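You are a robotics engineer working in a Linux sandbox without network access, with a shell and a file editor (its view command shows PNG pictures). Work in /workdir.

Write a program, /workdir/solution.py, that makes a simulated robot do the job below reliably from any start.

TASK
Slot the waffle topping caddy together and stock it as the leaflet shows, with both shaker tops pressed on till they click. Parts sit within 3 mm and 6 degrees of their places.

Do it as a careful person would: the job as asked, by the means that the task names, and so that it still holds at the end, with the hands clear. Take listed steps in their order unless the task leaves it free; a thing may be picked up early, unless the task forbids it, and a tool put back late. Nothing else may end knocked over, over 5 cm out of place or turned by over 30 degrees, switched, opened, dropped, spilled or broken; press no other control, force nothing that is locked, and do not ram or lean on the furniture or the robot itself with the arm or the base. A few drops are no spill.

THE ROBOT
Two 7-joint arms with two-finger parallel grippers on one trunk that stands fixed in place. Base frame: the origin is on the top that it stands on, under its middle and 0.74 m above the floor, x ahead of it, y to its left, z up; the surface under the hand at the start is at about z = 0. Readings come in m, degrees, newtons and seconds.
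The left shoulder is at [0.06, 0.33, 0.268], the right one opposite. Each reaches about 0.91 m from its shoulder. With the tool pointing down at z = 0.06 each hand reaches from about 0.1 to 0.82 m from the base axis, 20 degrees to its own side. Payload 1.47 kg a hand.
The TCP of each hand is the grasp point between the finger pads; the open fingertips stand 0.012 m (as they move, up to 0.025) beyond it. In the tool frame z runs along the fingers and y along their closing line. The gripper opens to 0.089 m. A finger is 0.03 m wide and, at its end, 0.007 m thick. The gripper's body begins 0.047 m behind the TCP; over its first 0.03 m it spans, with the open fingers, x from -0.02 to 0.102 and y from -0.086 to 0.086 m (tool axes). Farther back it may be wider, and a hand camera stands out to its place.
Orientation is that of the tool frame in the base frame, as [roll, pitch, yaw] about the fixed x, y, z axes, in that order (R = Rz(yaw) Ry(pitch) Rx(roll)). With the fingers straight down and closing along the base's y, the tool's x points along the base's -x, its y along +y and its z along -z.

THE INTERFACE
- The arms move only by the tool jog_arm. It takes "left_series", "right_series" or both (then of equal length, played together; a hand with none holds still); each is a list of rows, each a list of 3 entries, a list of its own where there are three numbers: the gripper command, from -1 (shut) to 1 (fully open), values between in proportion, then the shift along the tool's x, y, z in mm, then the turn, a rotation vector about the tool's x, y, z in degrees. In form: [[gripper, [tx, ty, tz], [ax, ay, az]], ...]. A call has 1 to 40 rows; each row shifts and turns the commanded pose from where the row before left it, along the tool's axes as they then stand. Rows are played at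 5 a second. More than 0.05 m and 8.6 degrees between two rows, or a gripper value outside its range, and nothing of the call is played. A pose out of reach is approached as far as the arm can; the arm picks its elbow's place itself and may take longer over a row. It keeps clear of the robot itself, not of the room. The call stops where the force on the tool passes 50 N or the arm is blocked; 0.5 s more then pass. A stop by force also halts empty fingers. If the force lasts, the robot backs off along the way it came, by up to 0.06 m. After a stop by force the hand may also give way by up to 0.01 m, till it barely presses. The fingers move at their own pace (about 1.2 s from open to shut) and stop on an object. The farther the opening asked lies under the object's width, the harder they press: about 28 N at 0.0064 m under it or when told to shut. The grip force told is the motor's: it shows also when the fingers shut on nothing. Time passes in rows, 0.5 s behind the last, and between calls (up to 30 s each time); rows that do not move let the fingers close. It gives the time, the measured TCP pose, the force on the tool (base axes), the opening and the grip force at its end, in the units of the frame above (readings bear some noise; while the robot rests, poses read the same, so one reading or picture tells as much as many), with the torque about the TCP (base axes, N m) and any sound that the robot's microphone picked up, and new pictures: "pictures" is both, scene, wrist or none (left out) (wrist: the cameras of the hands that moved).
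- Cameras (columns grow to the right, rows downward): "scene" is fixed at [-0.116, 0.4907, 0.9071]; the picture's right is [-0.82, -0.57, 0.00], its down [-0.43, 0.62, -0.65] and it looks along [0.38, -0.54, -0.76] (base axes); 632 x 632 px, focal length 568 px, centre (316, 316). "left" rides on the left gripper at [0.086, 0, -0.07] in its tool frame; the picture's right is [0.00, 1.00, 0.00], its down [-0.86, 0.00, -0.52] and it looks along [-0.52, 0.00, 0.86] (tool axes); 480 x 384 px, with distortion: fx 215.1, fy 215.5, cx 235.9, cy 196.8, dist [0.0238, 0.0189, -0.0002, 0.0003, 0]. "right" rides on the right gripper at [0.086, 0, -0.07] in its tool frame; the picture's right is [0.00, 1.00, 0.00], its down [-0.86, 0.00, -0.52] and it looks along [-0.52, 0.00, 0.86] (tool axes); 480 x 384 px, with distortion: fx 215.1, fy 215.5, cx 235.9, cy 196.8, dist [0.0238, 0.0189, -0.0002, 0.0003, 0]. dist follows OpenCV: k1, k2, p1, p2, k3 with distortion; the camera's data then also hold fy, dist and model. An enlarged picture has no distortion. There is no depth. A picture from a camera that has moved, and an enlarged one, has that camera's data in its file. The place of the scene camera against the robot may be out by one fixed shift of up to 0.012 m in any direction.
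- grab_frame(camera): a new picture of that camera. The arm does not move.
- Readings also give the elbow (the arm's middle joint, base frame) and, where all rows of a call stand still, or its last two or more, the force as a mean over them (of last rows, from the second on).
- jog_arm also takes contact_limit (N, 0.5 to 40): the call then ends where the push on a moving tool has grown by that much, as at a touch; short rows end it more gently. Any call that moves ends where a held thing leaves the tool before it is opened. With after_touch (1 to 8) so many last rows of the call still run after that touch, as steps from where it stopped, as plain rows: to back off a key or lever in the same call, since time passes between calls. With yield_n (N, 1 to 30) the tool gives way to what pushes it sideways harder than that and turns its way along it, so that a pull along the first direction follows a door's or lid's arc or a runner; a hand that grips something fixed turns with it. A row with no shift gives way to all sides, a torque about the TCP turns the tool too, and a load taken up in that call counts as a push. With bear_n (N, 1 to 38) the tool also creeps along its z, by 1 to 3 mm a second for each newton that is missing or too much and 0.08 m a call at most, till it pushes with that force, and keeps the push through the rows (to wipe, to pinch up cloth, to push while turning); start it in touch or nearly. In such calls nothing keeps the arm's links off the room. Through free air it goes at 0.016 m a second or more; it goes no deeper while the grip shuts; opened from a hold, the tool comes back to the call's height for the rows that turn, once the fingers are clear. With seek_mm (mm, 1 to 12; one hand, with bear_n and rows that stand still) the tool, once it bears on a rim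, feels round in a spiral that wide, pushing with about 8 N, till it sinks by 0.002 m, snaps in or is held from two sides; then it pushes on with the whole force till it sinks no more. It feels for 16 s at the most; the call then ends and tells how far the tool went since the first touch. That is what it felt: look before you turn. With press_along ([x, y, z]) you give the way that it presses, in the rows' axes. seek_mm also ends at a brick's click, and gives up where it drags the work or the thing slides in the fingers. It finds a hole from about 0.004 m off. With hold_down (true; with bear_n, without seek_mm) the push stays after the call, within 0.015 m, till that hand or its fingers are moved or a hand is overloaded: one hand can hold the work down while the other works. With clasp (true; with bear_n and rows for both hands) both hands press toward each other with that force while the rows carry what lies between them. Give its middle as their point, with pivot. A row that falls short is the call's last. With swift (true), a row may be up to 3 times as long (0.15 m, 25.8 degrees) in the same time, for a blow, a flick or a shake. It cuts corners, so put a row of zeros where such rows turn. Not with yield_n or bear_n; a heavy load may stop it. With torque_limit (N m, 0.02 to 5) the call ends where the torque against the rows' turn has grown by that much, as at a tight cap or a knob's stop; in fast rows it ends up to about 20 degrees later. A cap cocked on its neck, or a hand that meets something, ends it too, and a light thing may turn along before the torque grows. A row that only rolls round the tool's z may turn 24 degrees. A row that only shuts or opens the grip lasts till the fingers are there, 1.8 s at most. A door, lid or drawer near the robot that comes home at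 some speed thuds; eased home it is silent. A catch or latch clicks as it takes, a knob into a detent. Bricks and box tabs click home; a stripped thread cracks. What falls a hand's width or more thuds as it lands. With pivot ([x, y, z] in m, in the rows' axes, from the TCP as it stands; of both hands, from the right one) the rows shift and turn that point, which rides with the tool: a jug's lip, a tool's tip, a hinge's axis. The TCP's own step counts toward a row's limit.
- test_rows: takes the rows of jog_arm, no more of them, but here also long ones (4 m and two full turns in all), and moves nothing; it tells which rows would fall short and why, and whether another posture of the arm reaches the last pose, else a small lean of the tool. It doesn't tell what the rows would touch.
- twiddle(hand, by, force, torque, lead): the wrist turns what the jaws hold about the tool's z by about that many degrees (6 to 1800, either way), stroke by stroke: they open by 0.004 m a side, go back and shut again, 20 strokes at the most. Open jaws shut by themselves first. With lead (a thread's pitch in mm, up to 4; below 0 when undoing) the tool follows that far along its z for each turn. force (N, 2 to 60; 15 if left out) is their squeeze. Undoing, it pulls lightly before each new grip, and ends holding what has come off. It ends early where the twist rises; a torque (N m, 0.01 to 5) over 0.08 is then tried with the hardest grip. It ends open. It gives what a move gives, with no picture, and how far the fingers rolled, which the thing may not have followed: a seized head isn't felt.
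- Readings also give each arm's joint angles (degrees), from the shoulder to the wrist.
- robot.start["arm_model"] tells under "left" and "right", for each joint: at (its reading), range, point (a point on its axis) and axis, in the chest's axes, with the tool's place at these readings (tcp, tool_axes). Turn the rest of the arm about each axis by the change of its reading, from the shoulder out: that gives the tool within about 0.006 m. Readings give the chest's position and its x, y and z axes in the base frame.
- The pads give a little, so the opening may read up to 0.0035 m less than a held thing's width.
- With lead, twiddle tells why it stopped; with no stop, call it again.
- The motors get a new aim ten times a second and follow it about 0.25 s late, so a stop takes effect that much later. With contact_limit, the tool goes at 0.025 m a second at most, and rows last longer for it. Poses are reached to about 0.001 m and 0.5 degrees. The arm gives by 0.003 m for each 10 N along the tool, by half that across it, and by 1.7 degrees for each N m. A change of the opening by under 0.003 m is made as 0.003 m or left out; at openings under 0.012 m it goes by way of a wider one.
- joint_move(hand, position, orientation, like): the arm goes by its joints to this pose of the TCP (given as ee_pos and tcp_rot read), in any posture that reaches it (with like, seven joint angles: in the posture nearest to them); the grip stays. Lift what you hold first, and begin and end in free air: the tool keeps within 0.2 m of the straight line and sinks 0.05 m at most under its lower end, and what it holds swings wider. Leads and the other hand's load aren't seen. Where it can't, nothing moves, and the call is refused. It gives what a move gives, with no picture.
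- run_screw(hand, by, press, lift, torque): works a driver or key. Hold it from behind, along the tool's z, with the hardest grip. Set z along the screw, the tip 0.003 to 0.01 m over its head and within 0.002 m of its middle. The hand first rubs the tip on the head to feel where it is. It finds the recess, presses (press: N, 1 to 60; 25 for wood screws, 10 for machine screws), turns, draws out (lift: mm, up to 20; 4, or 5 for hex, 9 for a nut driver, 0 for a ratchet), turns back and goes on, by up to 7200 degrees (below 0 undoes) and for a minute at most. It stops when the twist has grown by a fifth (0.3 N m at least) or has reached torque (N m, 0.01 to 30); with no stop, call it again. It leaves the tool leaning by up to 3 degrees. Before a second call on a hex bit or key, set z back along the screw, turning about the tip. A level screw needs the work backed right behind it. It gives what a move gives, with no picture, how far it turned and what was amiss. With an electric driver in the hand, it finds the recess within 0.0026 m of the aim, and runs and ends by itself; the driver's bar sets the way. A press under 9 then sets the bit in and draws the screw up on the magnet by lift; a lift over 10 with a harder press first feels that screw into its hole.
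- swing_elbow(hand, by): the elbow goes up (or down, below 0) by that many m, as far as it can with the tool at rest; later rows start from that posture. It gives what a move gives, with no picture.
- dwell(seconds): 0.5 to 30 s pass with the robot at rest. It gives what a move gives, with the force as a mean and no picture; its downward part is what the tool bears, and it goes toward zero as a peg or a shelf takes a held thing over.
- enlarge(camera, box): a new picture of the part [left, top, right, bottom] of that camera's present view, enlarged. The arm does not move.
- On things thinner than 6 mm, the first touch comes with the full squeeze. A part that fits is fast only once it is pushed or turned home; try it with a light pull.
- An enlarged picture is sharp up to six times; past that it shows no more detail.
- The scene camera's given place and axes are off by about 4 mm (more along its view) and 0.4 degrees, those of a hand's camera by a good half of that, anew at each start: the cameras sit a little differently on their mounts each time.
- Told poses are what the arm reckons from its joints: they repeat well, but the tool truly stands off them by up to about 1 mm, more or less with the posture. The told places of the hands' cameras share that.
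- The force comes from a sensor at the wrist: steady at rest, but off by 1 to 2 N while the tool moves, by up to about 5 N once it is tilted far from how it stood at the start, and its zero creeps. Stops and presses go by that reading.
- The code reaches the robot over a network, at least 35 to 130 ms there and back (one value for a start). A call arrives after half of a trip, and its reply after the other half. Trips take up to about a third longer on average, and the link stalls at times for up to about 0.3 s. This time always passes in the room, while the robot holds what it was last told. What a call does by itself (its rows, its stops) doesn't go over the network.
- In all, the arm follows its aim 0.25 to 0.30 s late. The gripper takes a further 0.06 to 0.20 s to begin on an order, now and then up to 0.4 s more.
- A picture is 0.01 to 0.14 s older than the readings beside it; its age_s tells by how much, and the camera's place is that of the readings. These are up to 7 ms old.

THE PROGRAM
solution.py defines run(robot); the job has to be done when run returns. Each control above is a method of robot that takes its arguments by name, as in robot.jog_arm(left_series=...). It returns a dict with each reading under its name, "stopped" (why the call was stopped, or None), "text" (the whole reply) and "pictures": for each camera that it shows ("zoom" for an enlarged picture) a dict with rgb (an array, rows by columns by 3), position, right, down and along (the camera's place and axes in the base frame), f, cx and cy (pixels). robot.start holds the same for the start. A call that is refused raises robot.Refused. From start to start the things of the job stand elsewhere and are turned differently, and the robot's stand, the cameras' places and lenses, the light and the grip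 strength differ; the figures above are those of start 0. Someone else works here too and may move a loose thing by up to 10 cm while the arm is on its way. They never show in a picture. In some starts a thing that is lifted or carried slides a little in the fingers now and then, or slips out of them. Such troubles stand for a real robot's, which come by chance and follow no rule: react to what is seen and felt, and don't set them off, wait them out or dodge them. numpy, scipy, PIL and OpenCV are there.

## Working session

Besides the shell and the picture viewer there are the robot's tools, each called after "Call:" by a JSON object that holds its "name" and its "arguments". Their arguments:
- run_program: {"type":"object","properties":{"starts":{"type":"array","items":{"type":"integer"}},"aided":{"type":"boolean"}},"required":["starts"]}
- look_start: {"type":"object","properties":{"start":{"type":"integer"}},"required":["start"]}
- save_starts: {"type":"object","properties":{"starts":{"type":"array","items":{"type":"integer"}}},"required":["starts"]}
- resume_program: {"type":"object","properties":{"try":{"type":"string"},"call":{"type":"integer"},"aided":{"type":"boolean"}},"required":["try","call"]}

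Start 0 reads:
time_s: 0.0
left_ee_pos: [0.4341, 0.3108, 0.2802]
left_tcp_rot: [-179.9, 0.1, -179.9]
left_contact_force: [0.0, 0.0, 0.0]
left_moment: [0.0, 0.0, 0.0]
left_finger_gap: 0.0887
left_grip_force: 0.0
left_joint angles: [82.6, -49.7, -57.1, 125.3, -39.8, 87.9, -140.6]
left_elbow: [0.077, 0.539, 0.4791]
right_ee_pos: [0.4436, -0.1319, 0.2811]
right_tcp_rot: [-180.0, 0.0, 180.0]
right_contact_force: [0.0, 0.0, 0.0]
right_moment: [0.0, 0.0, 0.0]
right_finger_gap: 0.0887
right_grip_force: 0.0
right_joint angles: [53.8, -9.8, -24.6, 117.8, -4.3, 71.2, -149.1]
right_elbow: [0.0761, -0.3452, 0.565]
chest position: [-0.0001, -0.0001, 0.268]
chest axes: [[1.0, 0.0001, 0.0], [-0.0001, 1.0, 0.0], [0.0, 0.0, 1.0]]
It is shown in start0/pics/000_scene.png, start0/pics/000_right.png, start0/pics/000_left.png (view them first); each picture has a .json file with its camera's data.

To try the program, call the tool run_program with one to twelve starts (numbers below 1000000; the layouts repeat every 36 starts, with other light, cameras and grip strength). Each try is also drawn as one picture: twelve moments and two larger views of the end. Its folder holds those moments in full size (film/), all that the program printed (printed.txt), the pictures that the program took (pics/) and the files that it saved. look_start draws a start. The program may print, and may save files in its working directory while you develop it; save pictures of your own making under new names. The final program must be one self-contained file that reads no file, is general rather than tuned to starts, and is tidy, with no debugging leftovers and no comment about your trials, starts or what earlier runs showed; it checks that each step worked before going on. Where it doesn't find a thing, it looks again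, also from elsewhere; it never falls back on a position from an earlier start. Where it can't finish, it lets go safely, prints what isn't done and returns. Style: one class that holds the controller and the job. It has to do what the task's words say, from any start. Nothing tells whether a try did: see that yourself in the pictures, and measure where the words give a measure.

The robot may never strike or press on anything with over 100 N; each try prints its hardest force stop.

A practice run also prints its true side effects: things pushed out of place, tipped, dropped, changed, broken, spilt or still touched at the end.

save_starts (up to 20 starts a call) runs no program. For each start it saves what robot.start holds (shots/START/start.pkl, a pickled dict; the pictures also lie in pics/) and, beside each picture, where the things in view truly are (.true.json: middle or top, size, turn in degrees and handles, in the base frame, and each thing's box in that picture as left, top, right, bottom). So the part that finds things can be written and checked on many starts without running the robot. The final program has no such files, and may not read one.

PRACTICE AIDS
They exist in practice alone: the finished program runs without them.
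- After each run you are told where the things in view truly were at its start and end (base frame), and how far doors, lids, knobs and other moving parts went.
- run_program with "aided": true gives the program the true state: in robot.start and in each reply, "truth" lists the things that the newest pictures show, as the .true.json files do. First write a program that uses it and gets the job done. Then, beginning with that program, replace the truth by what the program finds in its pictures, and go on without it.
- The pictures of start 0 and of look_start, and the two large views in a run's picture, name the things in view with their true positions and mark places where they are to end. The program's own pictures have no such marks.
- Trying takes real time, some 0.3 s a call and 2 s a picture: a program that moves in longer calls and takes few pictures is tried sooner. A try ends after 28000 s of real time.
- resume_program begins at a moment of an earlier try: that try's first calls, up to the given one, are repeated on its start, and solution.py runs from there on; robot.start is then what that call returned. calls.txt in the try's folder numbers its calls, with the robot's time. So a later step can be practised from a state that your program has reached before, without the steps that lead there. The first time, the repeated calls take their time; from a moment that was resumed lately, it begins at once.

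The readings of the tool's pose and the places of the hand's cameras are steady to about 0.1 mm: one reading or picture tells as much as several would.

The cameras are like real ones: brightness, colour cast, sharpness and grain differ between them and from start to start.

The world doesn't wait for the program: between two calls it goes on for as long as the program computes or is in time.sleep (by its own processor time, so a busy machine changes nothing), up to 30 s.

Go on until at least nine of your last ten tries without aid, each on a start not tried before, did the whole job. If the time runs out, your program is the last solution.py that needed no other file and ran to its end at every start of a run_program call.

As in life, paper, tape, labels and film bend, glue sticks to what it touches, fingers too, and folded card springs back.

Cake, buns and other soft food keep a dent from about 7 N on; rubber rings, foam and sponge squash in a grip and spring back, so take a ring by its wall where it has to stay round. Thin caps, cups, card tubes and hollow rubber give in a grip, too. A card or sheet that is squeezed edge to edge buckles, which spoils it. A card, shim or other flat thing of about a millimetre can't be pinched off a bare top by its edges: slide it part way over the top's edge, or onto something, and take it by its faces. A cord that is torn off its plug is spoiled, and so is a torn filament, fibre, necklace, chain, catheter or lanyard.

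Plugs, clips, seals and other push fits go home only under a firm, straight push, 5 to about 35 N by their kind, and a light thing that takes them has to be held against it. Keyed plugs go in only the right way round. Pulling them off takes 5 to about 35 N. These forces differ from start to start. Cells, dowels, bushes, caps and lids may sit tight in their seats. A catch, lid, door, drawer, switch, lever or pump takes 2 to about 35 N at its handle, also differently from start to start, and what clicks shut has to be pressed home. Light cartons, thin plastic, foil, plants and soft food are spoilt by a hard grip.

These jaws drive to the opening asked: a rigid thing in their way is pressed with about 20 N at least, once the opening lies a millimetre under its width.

```bash
cd /workdir; ls -laR . | head -50; cat start0/pics/*.json; nproc; free -g; python3 -c "import cv2, scipy, numpy; print(cv2.__version__, scipy.__version__, numpy.__version__)"; pip list 2>/dev/null
```

```text
.:
total 16
drwxr-xr-x  4 agent agent 4096 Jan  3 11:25 .
drwxr-xr-x 22 root  root  4096 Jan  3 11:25 ..
drwxr-xr-x  2 agent agent 4096 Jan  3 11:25 pics
drwxr-xr-x  3 agent agent 4096 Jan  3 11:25 start0

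./pics:
total 8
drwxr-xr-x 2 agent agent 4096 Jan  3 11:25 .
drwxr-xr-x 4 agent agent 4096 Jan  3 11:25 ..

./start0:
total 12
drwxr-xr-x 3 agent agent 4096 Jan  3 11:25 .
drwxr-xr-x 4 agent agent 4096 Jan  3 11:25 ..
drwxr-xr-x 2 agent agent 4096 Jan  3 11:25 pics

./start0/pics:
total 1236
drwxr-xr-x 2 agent agent   4096 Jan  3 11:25 .
drwxr-xr-x 3 agent agent   4096 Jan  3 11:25 ..
-rw-r--r-- 1 agent agent    273 Jan  1  1970 000_left.json
-rw-r--r-- 1 agent agent 279548 Jan  1  1970 000_left.png
-rw-r--r-- 1 agent agent    275 Jan  1  1970 000_right.json
-rw-r--r-- 1 agent agent 286314 Jan  1  1970 000_right.png
-rw-r--r-- 1 agent agent    197 Jan  1  1970 000_scene.json
-rw-r--r-- 1 agent agent 672697 Jan  1  1970 000_scene.png
{"position": [0.3485, 0.3118, 0.3505], "right": [-0.0006, 1.0, -0.0014], "down": [0.8554, 0.0013, 0.518], "along": [0.518, -0.0008, -0.8554], "f": 215.1, "cx": 235.9, "cy": 196.8, "fy": 215.5, "dist": [0.0238, 0.0189, -0.0002, 0.0003, 0], "model": "radial", "age_s": 0.028}{"position": [0.3574, -0.1323, 0.3525], "right": [0.001, 1.0, -0.0004], "down": [0.8562, -0.0007, 0.5166], "along": [0.5166, -0.0008, -0.8562], "f": 215.1, "cx": 235.9, "cy": 196.8, "fy": 215.5, "dist": [0.0238, 0.0189, -0.0002, 0.0003, 0], "model": "radial", "age_s": 0.036}{"position": [-0.116, 0.4907, 0.9071], "right": [-0.819, -0.5738, 0.0], "down": [-0.4343, 0.6199, -0.6535], "along": [0.375, -0.5352, -0.7569], "f": 568.0, "cx": 316.0, "cy": 316.0, "age_s": 0.106}2
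               total        used        free      shared  buff/cache   available
Mem:               3           0           3           0           0           3
Swap:              0           0           0
4.12.0 1.16.1 2.3.5
```

View /workdir/start0/pics/000_scene.png

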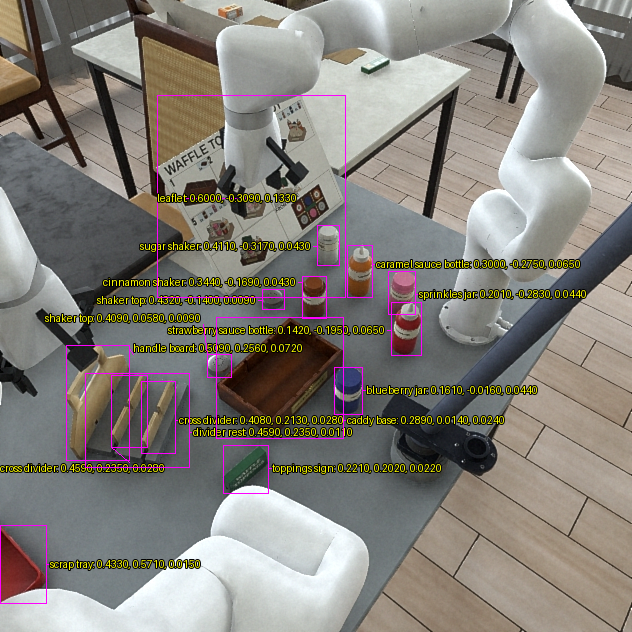

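View /workdir/start0/pics/000_right.png

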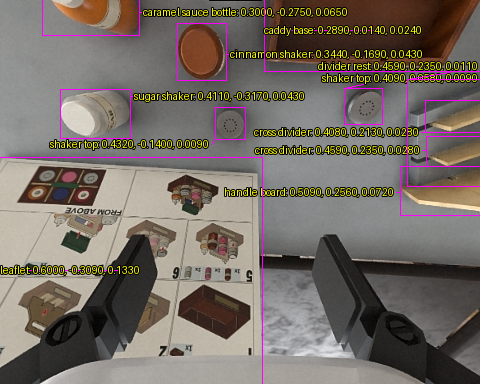

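View /workdir/start0/pics/000_left.png

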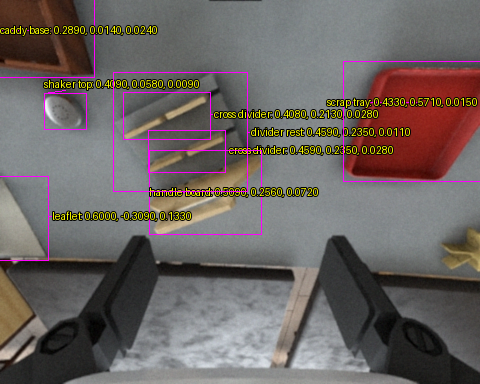

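Call:
{"name": "save_starts", "arguments": {"starts": [0,1,2,3,4,5,6,7,8,9,10,11,12,13,14,15,16,17]}}

```text
shots/0: start.pkl, pics/000_scene.true.json, pics/000_right.true.json, pics/000_left.true.json
shots/1: start.pkl, pics/000_scene.true.json, pics/000_right.true.json, pics/000_left.true.json
shots/2: start.pkl, pics/000_scene.true.json, pics/000_right.true.json, pics/000_left.true.json
shots/3: start.pkl, pics/000_scene.true.json, pics/000_right.true.json, pics/000_left.true.json
shots/4: start.pkl, pics/000_scene.true.json, pics/000_right.true.json, pics/000_left.true.json
shots/5: start.pkl, pics/000_scene.true.json, pics/000_right.true.json, pics/000_left.true.json
shots/6: start.pkl, pics/000_scene.true.json, pics/000_right.true.json, pics/000_left.true.json
shots/7: start.pkl, pics/000_scene.true.json, pics/000_right.true.json, pics/000_left.true.json
shots/8: start.pkl, pics/000_scene.true.json, pics/000_right.true.json, pics/000_left.true.json
shots/9: start.pkl, pics/000_scene.true.json, pics/000_right.true.json, pics/000_left.true.json
shots/10: start.pkl, pics/000_scene.true.json, pics/000_right.true.json, pics/000_left.true.json
shots/11: start.pkl, pics/000_scene.true.json, pics/000_right.true.json, pics/000_left.true.json
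shots/12: start.pkl, pics/000_scene.true.json, pics/000_right.true.json, pics/000_left.true.json
shots/13: start.pkl, pics/000_scene.true.json, pics/000_right.true.json, pics/000_left.true.json
shots/14: start.pkl, pics/000_scene.true.json, pics/000_right.true.json, pics/000_left.true.json
shots/15: start.pkl, pics/000_scene.true.json, pics/000_right.true.json, pics/000_left.true.json
shots/16: start.pkl, pics/000_scene.true.json, pics/000_right.true.json, pics/000_left.true.json
shots/17: start.pkl, pics/000_scene.true.json, pics/000_right.true.json, pics/000_left.true.json
```

Call:
{"name": "look_start", "arguments": {"start": 1}}

```text
time_s: 0.0
left_ee_pos: [0.4618, -0.0342, 0.2257]
left_tcp_rot: [180.0, 0.0, -180.0]
left_contact_force: [0.0, 0.0, 0.0]
left_moment: [0.0, 0.0, 0.0]
left_finger_gap: 0.0887
left_grip_force: 0.1
left_joint angles: [36.0, 14.0, 7.0, 99.9, -1.9, 66.1, -136.5]
left_elbow: [0.1548, 0.2541, 0.5398]
right_ee_pos: [0.0685, -0.7302, 0.258]
right_tcp_rot: [180.0, 0.0, 180.0]
right_contact_force: [0.0, 0.0, 0.0]
right_moment: [0.0, 0.0, 0.0]
right_finger_gap: 0.0887
right_grip_force: 0.1
right_joint angles: [-87.2, -14.3, -1.5, 126.9, -0.4, 67.4, 91.5]
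right_elbow: [0.0581, -0.309, 0.565]
chest position: [-0.0001, 0.0001, 0.2681]
chest axes: [[1.0, 0.0, 0.0], [0.0, 1.0, 0.0], [0.0, 0.0, 1.0]]
pictures: runs/002_start1/pics/000_scene.png, runs/002_start1/pics/000_right.png, runs/002_start1/pics/000_left.png
```

```bash
cd /workdir; cat shots/0/pics/000_scene.true.json; echo; python3 -c "
import pickle
d=pickle.load(open('shots/0/start.pkl','rb'))
for k,v in d.items():
    if k=='pictures':
        for c,p in v.items(): print(c,{a:(b if a!='rgb' else b.shape) for a,b in p.items()})
    else: print(k,v)
"
```

```text
{"time_s": 0.0, "things": [{"name": "cross divider", "centre": [0.408, 0.213, 0.028], "size": [0.124, 0.006, 0.046], "yaw": -67.0, "tilt": 0, "foot_top_z": [0.005, 0.051], "box": [141, 381, 175, 453]}, {"name": "cross divider", "centre": [0.459, 0.235, 0.028], "size": [0.124, 0.006, 0.046], "yaw": -67.0, "tilt": 0, "foot_top_z": [0.005, 0.051], "box": [111, 375, 147, 447]}, {"name": "handle board", "centre": [0.509, 0.256, 0.072], "size": [0.196, 0.008, 0.134], "yaw": -67.0, "tilt": 0, "foot_top_z": [0.005, 0.139], "box": [66, 345, 129, 460]}, {"name": "toppings sign", "centre": [0.221, 0.202, 0.022], "size": [0.08, 0.017, 0.044], "yaw": 80.0, "tilt": 0, "foot_top_z": [0.0, 0.044], "box": [223, 445, 268, 493]}, {"name": "sugar shaker", "centre": [0.411, -0.317, 0.043], "size": [0.048, 0.048, 0.086], "yaw": -29.0, "tilt": 0, "foot_top_z": [0.0, 0.086], "box": [317, 225, 339, 265]}, {"name": "cinnamon shaker", "centre": [0.344, -0.169, 0.043], "size": [0.048, 0.048, 0.086], "yaw": 159.0, "tilt": 0, "foot_top_z": [0.0, 0.086], "box": [302, 276, 326, 318]}, {"name": "strawberry sauce bottle", "centre": [0.142, -0.195, 0.065], "size": [0.048, 0.048, 0.13], "yaw": 1.0, "tilt": 0, "foot_top_z": [0.0, 0.13], "box":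 [391, 302, 421, 355]}, {"name": "caramel sauce bottle", "centre": [0.3, -0.275, 0.065], "size": [0.048, 0.048, 0.13], "yaw": -114.0, "tilt": 0, "foot_top_z": [0.0, 0.13], "box": [347, 245, 372, 297]}, {"name": "sprinkles jar", "centre": [0.201, -0.283, 0.044], "size": [0.048, 0.048, 0.087], "yaw": -165.0, "tilt": 0, "foot_top_z": [0.0, 0.087], "box": [388, 271, 415, 314]}, {"name": "blueberry jar", "centre": [0.161, -0.016, 0.044], "size": [0.048, 0.048, 0.087], "yaw": -93.0, "tilt": 0, "foot_top_z": [0.0, 0.087], "box": [334, 367, 362, 414]}, {"name": "shaker top", "centre": [0.409, 0.058, 0.009], "size": [0.047, 0.047, 0.017], "yaw": -13.0, "tilt": 0, "foot_top_z": [0.0, 0.017], "box": [207, 354, 231, 377]}, {"name": "shaker top", "centre": [0.432, -0.14, 0.009], "size": [0.047, 0.047, 0.017], "yaw": 33.0, "tilt": 0, "foot_top_z": [0.0, 0.017], "box": [262, 289, 284, 309]}, {"name": "divider rest", "centre": [0.459, 0.235, 0.011], "size": [0.16, 0.154, 0.021], "yaw": -67.0, "tilt": 0, "foot_top_z": [0.0, 0.021], "box": [85, 373, 189, 467]}, {"name": "leaflet", "centre": [0.6, -0.309, 0.133], "size": [0.42, 0.193, 0.265], "yaw": -94.0, "tilt": 0, "foot_top_z": [0.0, 0.265], "box": [157, 95, 345, 297]}, {"name": "caddy base", "centre": [0.289, 0.014, 0.024], "size": [0.206, 0.134, 0.048], "yaw": -93.0, "tilt": 0, "foot_top_z": [0.0, 0.048], "box": [216, 317, 343, 438]}, {"name": "scrap tray", "centre": [0.433, 0.571, 0.015], "size": [0.15, 0.15, 0.03], "yaw": -93.0, "tilt": 0, "foot_top_z": [0.0, 0.03], "box": [0, 525, 46, 603]}]}
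stopped None
text time_s: 0.0
left_ee_pos: [0.4341, 0.3108, 0.2802]
left_tcp_rot: [-179.9, 0.1, -179.9]
left_contact_force: [0.0, 0.0, 0.0]
left_moment: [0.0, 0.0, 0.0]
left_finger_gap: 0.0887
left_grip_force: 0.0
left_joint angles: [82.6, -49.7, -57.1, 125.3, -39.8, 87.9, -140.6]
left_elbow: [0.077, 0.539, 0.4791]
right_ee_pos: [0.4436, -0.1319, 0.2811]
right_tcp_rot: [-180.0, 0.0, 180.0]
right_contact_force: [0.0, 0.0, 0.0]
right_moment: [0.0, 0.0, 0.0]
right_finger_gap: 0.0887
right_grip_force: 0.0
right_joint angles: [53.8, -9.8, -24.6, 117.8, -4.3, 71.2, -149.1]
right_elbow: [0.0761, -0.3452, 0.565]
chest position: [-0.0001, -0.0001, 0.268]
chest axes: [[1.0, 0.0001, 0.0], [-0.0001, 1.0, 0.0], [0.0, 0.0, 1.0]]
time_s 0.0
left_ee_pos [0.4341, 0.3108, 0.2802]
left_tcp_rot [-179.9, 0.1, -179.9]
left_contact_force [0.0, 0.0, 0.0]
left_moment [0.0, 0.0, 0.0]
left_finger_gap 0.0887
left_grip_force 0.0
left_joint angles [82.6, -49.7, -57.1, 125.3, -39.8, 87.9, -140.6]
left_elbow [0.077, 0.539, 0.4791]
right_ee_pos [0.4436, -0.1319, 0.2811]
right_tcp_rot [-180.0, 0.0, 180.0]
right_contact_force [0.0, 0.0, 0.0]
right_moment [0.0, 0.0, 0.0]
right_finger_gap 0.0887
right_grip_force 0.0
right_joint angles [53.8, -9.8, -24.6, 117.8, -4.3, 71.2, -149.1]
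right_elbow [0.0761, -0.3452, 0.565]
chest position [-0.0001, -0.0001, 0.268]
chest axes [[1.0, 0.0001, 0.0], [-0.0001, 1.0, 0.0], [0.0, 0.0, 1.0]]
scene {'position': array([-0.116 ,  0.4907,  0.9071]), 'right': array([-0.819 , -0.5738,  0.    ]), 'down': array([-0.4343,  0.6199, -0.6535]), 'along': array([ 0.375 , -0.5352, -0.7569]), 'f': 568.0, 'cx': 316.0, 'cy': 316.0, 'age_s': 0.106, 'rgb': (632, 632, 3)}
right {'position': array([ 0.3574, -0.1323,  0.3525]), 'right': array([ 1.e-03,  1.e+00, -4.e-04]), 'down': array([ 8.562e-01, -7.000e-04,  5.166e-01]), 'along': array([ 5.166e-01, -8.000e-04, -8.562e-01]), 'f': 215.1, 'cx': 235.9, 'cy': 196.8, 'fy': 215.5, 'dist': array([ 0.0238,  0.0189, -0.0002,  0.0003,  0.    ]), 'model': 'radial', 'age_s': 0.036, 'rgb': (384, 480, 3)}
left {'position': array([0.3485, 0.3118, 0.3505]), 'right': array([-6.0e-04,  1.0e+00, -1.4e-03]), 'down': array([0.8554, 0.0013, 0.518 ]), 'along': array([ 5.180e-01, -8.000e-04, -8.554e-01]), 'f': 215.1, 'cx': 235.9, 'cy': 196.8, 'fy': 215.5, 'dist': array([ 0.0238,  0.0189, -0.0002,  0.0003,  0.    ]), 'model': 'radial', 'age_s': 0.028, 'rgb': (384, 480, 3)}
arm_model {'left': {'at': [82.58, -49.67, -57.08, 125.26, -39.82, 87.9, -140.63], 'range': [[-175.0, 175.0], [-116.0, 118.0], [-175.0, 175.0], [-3.0, 181.0], [-175.0, 175.0], [-95.0, 178.0], [-175.0, 175.0]], 'point': [[0.06, 0.33, 0.0], [0.06, 0.33, 0.0], [0.0312, 0.5515, 0.1896], [0.0772, 0.5389, 0.2114], [0.3752, 0.3593, 0.2588], [0.3752, 0.3593, 0.2588], [0.4342, 0.311, 0.1619]], 'axis': [[0.0, 0.0, -1.0], [0.9916, 0.1291, 0.0], [0.0984, -0.756, -0.6471], [0.4689, 0.6088, -0.6399], [-0.7736, 0.6327, 0.0352], [0.6331, 0.774, 0.0001], [-0.0012, 0.0009, 1.0]], 'slides': [False, False, False, False, False, False, False], 'tcp': [0.4344, 0.3109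, 0.0121], 'tool_axes': [[-1.0, -0.0015, -0.0012], [-0.0015, 1.0, -0.0009], [0.0012, -0.0009, -1.0]]}, 'right': {'at': [53.78, -9.83, -24.58, 117.78, -4.31, 71.24, -149.08], 'range': [[-175.0, 175.0], [-116.0, 118.0], [-175.0, 175.0], [-3.0, 181.0], [-175.0, 175.0], [-95.0, 178.0], [-175.0, 175.0]], 'point': [[0.06, -0.33, 0.0], [0.06, -0.33, 0.0], [0.0304, -0.3704, 0.2887], [0.0758, -0.3453, 0.2969], [0.3784, -0.171, 0.2598], [0.3784, -0.171, 0.2598], [0.4436, -0.132, 0.1628]], 'axis': [[0.0, 0.0, 1.0], [-0.8067, 0.5909, 0.0], [-0.1009, -0.1378, 0.9853], [-0.4914, 0.868, 0.071], [0.8124, 0.4863, -0.3218], [-0.5136, 0.858, -0.0001], [-0.0001, -0.0002, -1.0]], 'slides': [False, False, False, False, False, False, False], 'tcp': [0.4436, -0.132, 0.013], 'tool_axes': [[-1.0, 0.0003, 0.0001], [0.0003, 1.0, -0.0002], [-0.0001, -0.0002, -1.0]]}}
```

View /workdir/runs/002_start1/pics/000_scene.png

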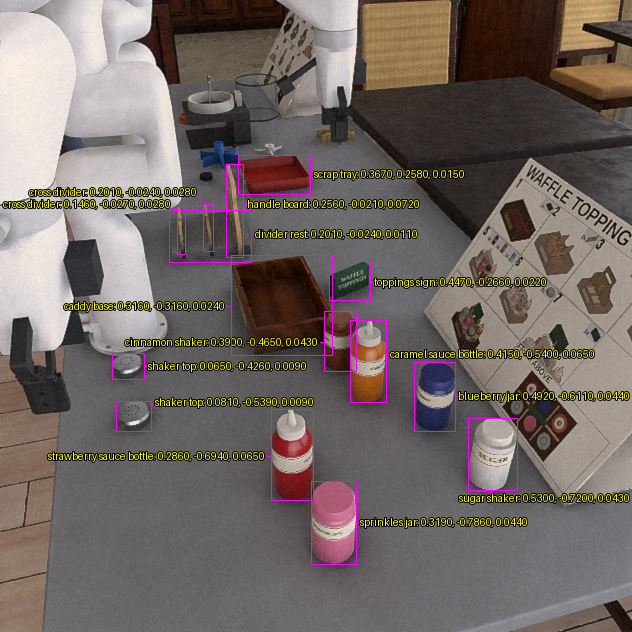

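Call:
{"name": "save_starts", "arguments": {"starts": [18,19,20,21,22,23,24,25,26,27,28,29,30,31,32,33,34,35]}}

```text
shots/18: start.pkl, pics/000_scene.true.json, pics/000_right.true.json, pics/000_left.true.json
shots/19: start.pkl, pics/000_scene.true.json, pics/000_right.true.json, pics/000_left.true.json
shots/20: start.pkl, pics/000_scene.true.json, pics/000_right.true.json, pics/000_left.true.json
shots/21: start.pkl, pics/000_scene.true.json, pics/000_right.true.json, pics/000_left.true.json
shots/22: start.pkl, pics/000_scene.true.json, pics/000_right.true.json, pics/000_left.true.json
shots/23: start.pkl, pics/000_scene.true.json, pics/000_right.true.json, pics/000_left.true.json
shots/24: start.pkl, pics/000_scene.true.json, pics/000_right.true.json, pics/000_left.true.json
shots/25: start.pkl, pics/000_scene.true.json, pics/000_right.true.json, pics/000_left.true.json
shots/26: start.pkl, pics/000_scene.true.json, pics/000_right.true.json, pics/000_left.true.json
shots/27: start.pkl, pics/000_scene.true.json, pics/000_right.true.json, pics/000_left.true.json
shots/28: start.pkl, pics/000_scene.true.json, pics/000_right.true.json, pics/000_left.true.json
shots/29: start.pkl, pics/000_scene.true.json, pics/000_right.true.json, pics/000_left.true.json
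shots/30: start.pkl, pics/000_scene.true.json, pics/000_right.true.json, pics/000_left.true.json
shots/31: start.pkl, pics/000_scene.true.json, pics/000_right.true.json, pics/000_left.true.json
shots/32: start.pkl, pics/000_scene.true.json, pics/000_right.true.json, pics/000_left.true.json
shots/33: start.pkl, pics/000_scene.true.json, pics/000_right.true.json, pics/000_left.true.json
shots/34: start.pkl, pics/000_scene.true.json, pics/000_right.true.json, pics/000_left.true.json
shots/35: start.pkl, pics/000_scene.true.json, pics/000_right.true.json, pics/000_left.true.json
```

```bash
cd /workdir; mkdir -p dev tmp; cat > dev/mont.py <<'E'
import pickle, numpy as np, cv2
from PIL import Image
for g in range(4):
    ims=[]
    for s in range(g*9,g*9+9):
        d=pickle.load(open(f'shots/{s}/start.pkl','rb'))
        im=d['pictures']['scene']['rgb'].copy()
        im=cv2.resize(im,(632,632))
        cv2.putText(im,str(s),(10,40),0,1.2,(255,255,0),3)
        ims.append(im)
    Image.fromarray(np.vstack([np.hstack(ims[i*3:i*3+3]) for i in range(3)])).save(f'tmp/m{g}.png')
E
python3 dev/mont.py
```

```text
(no output)
```

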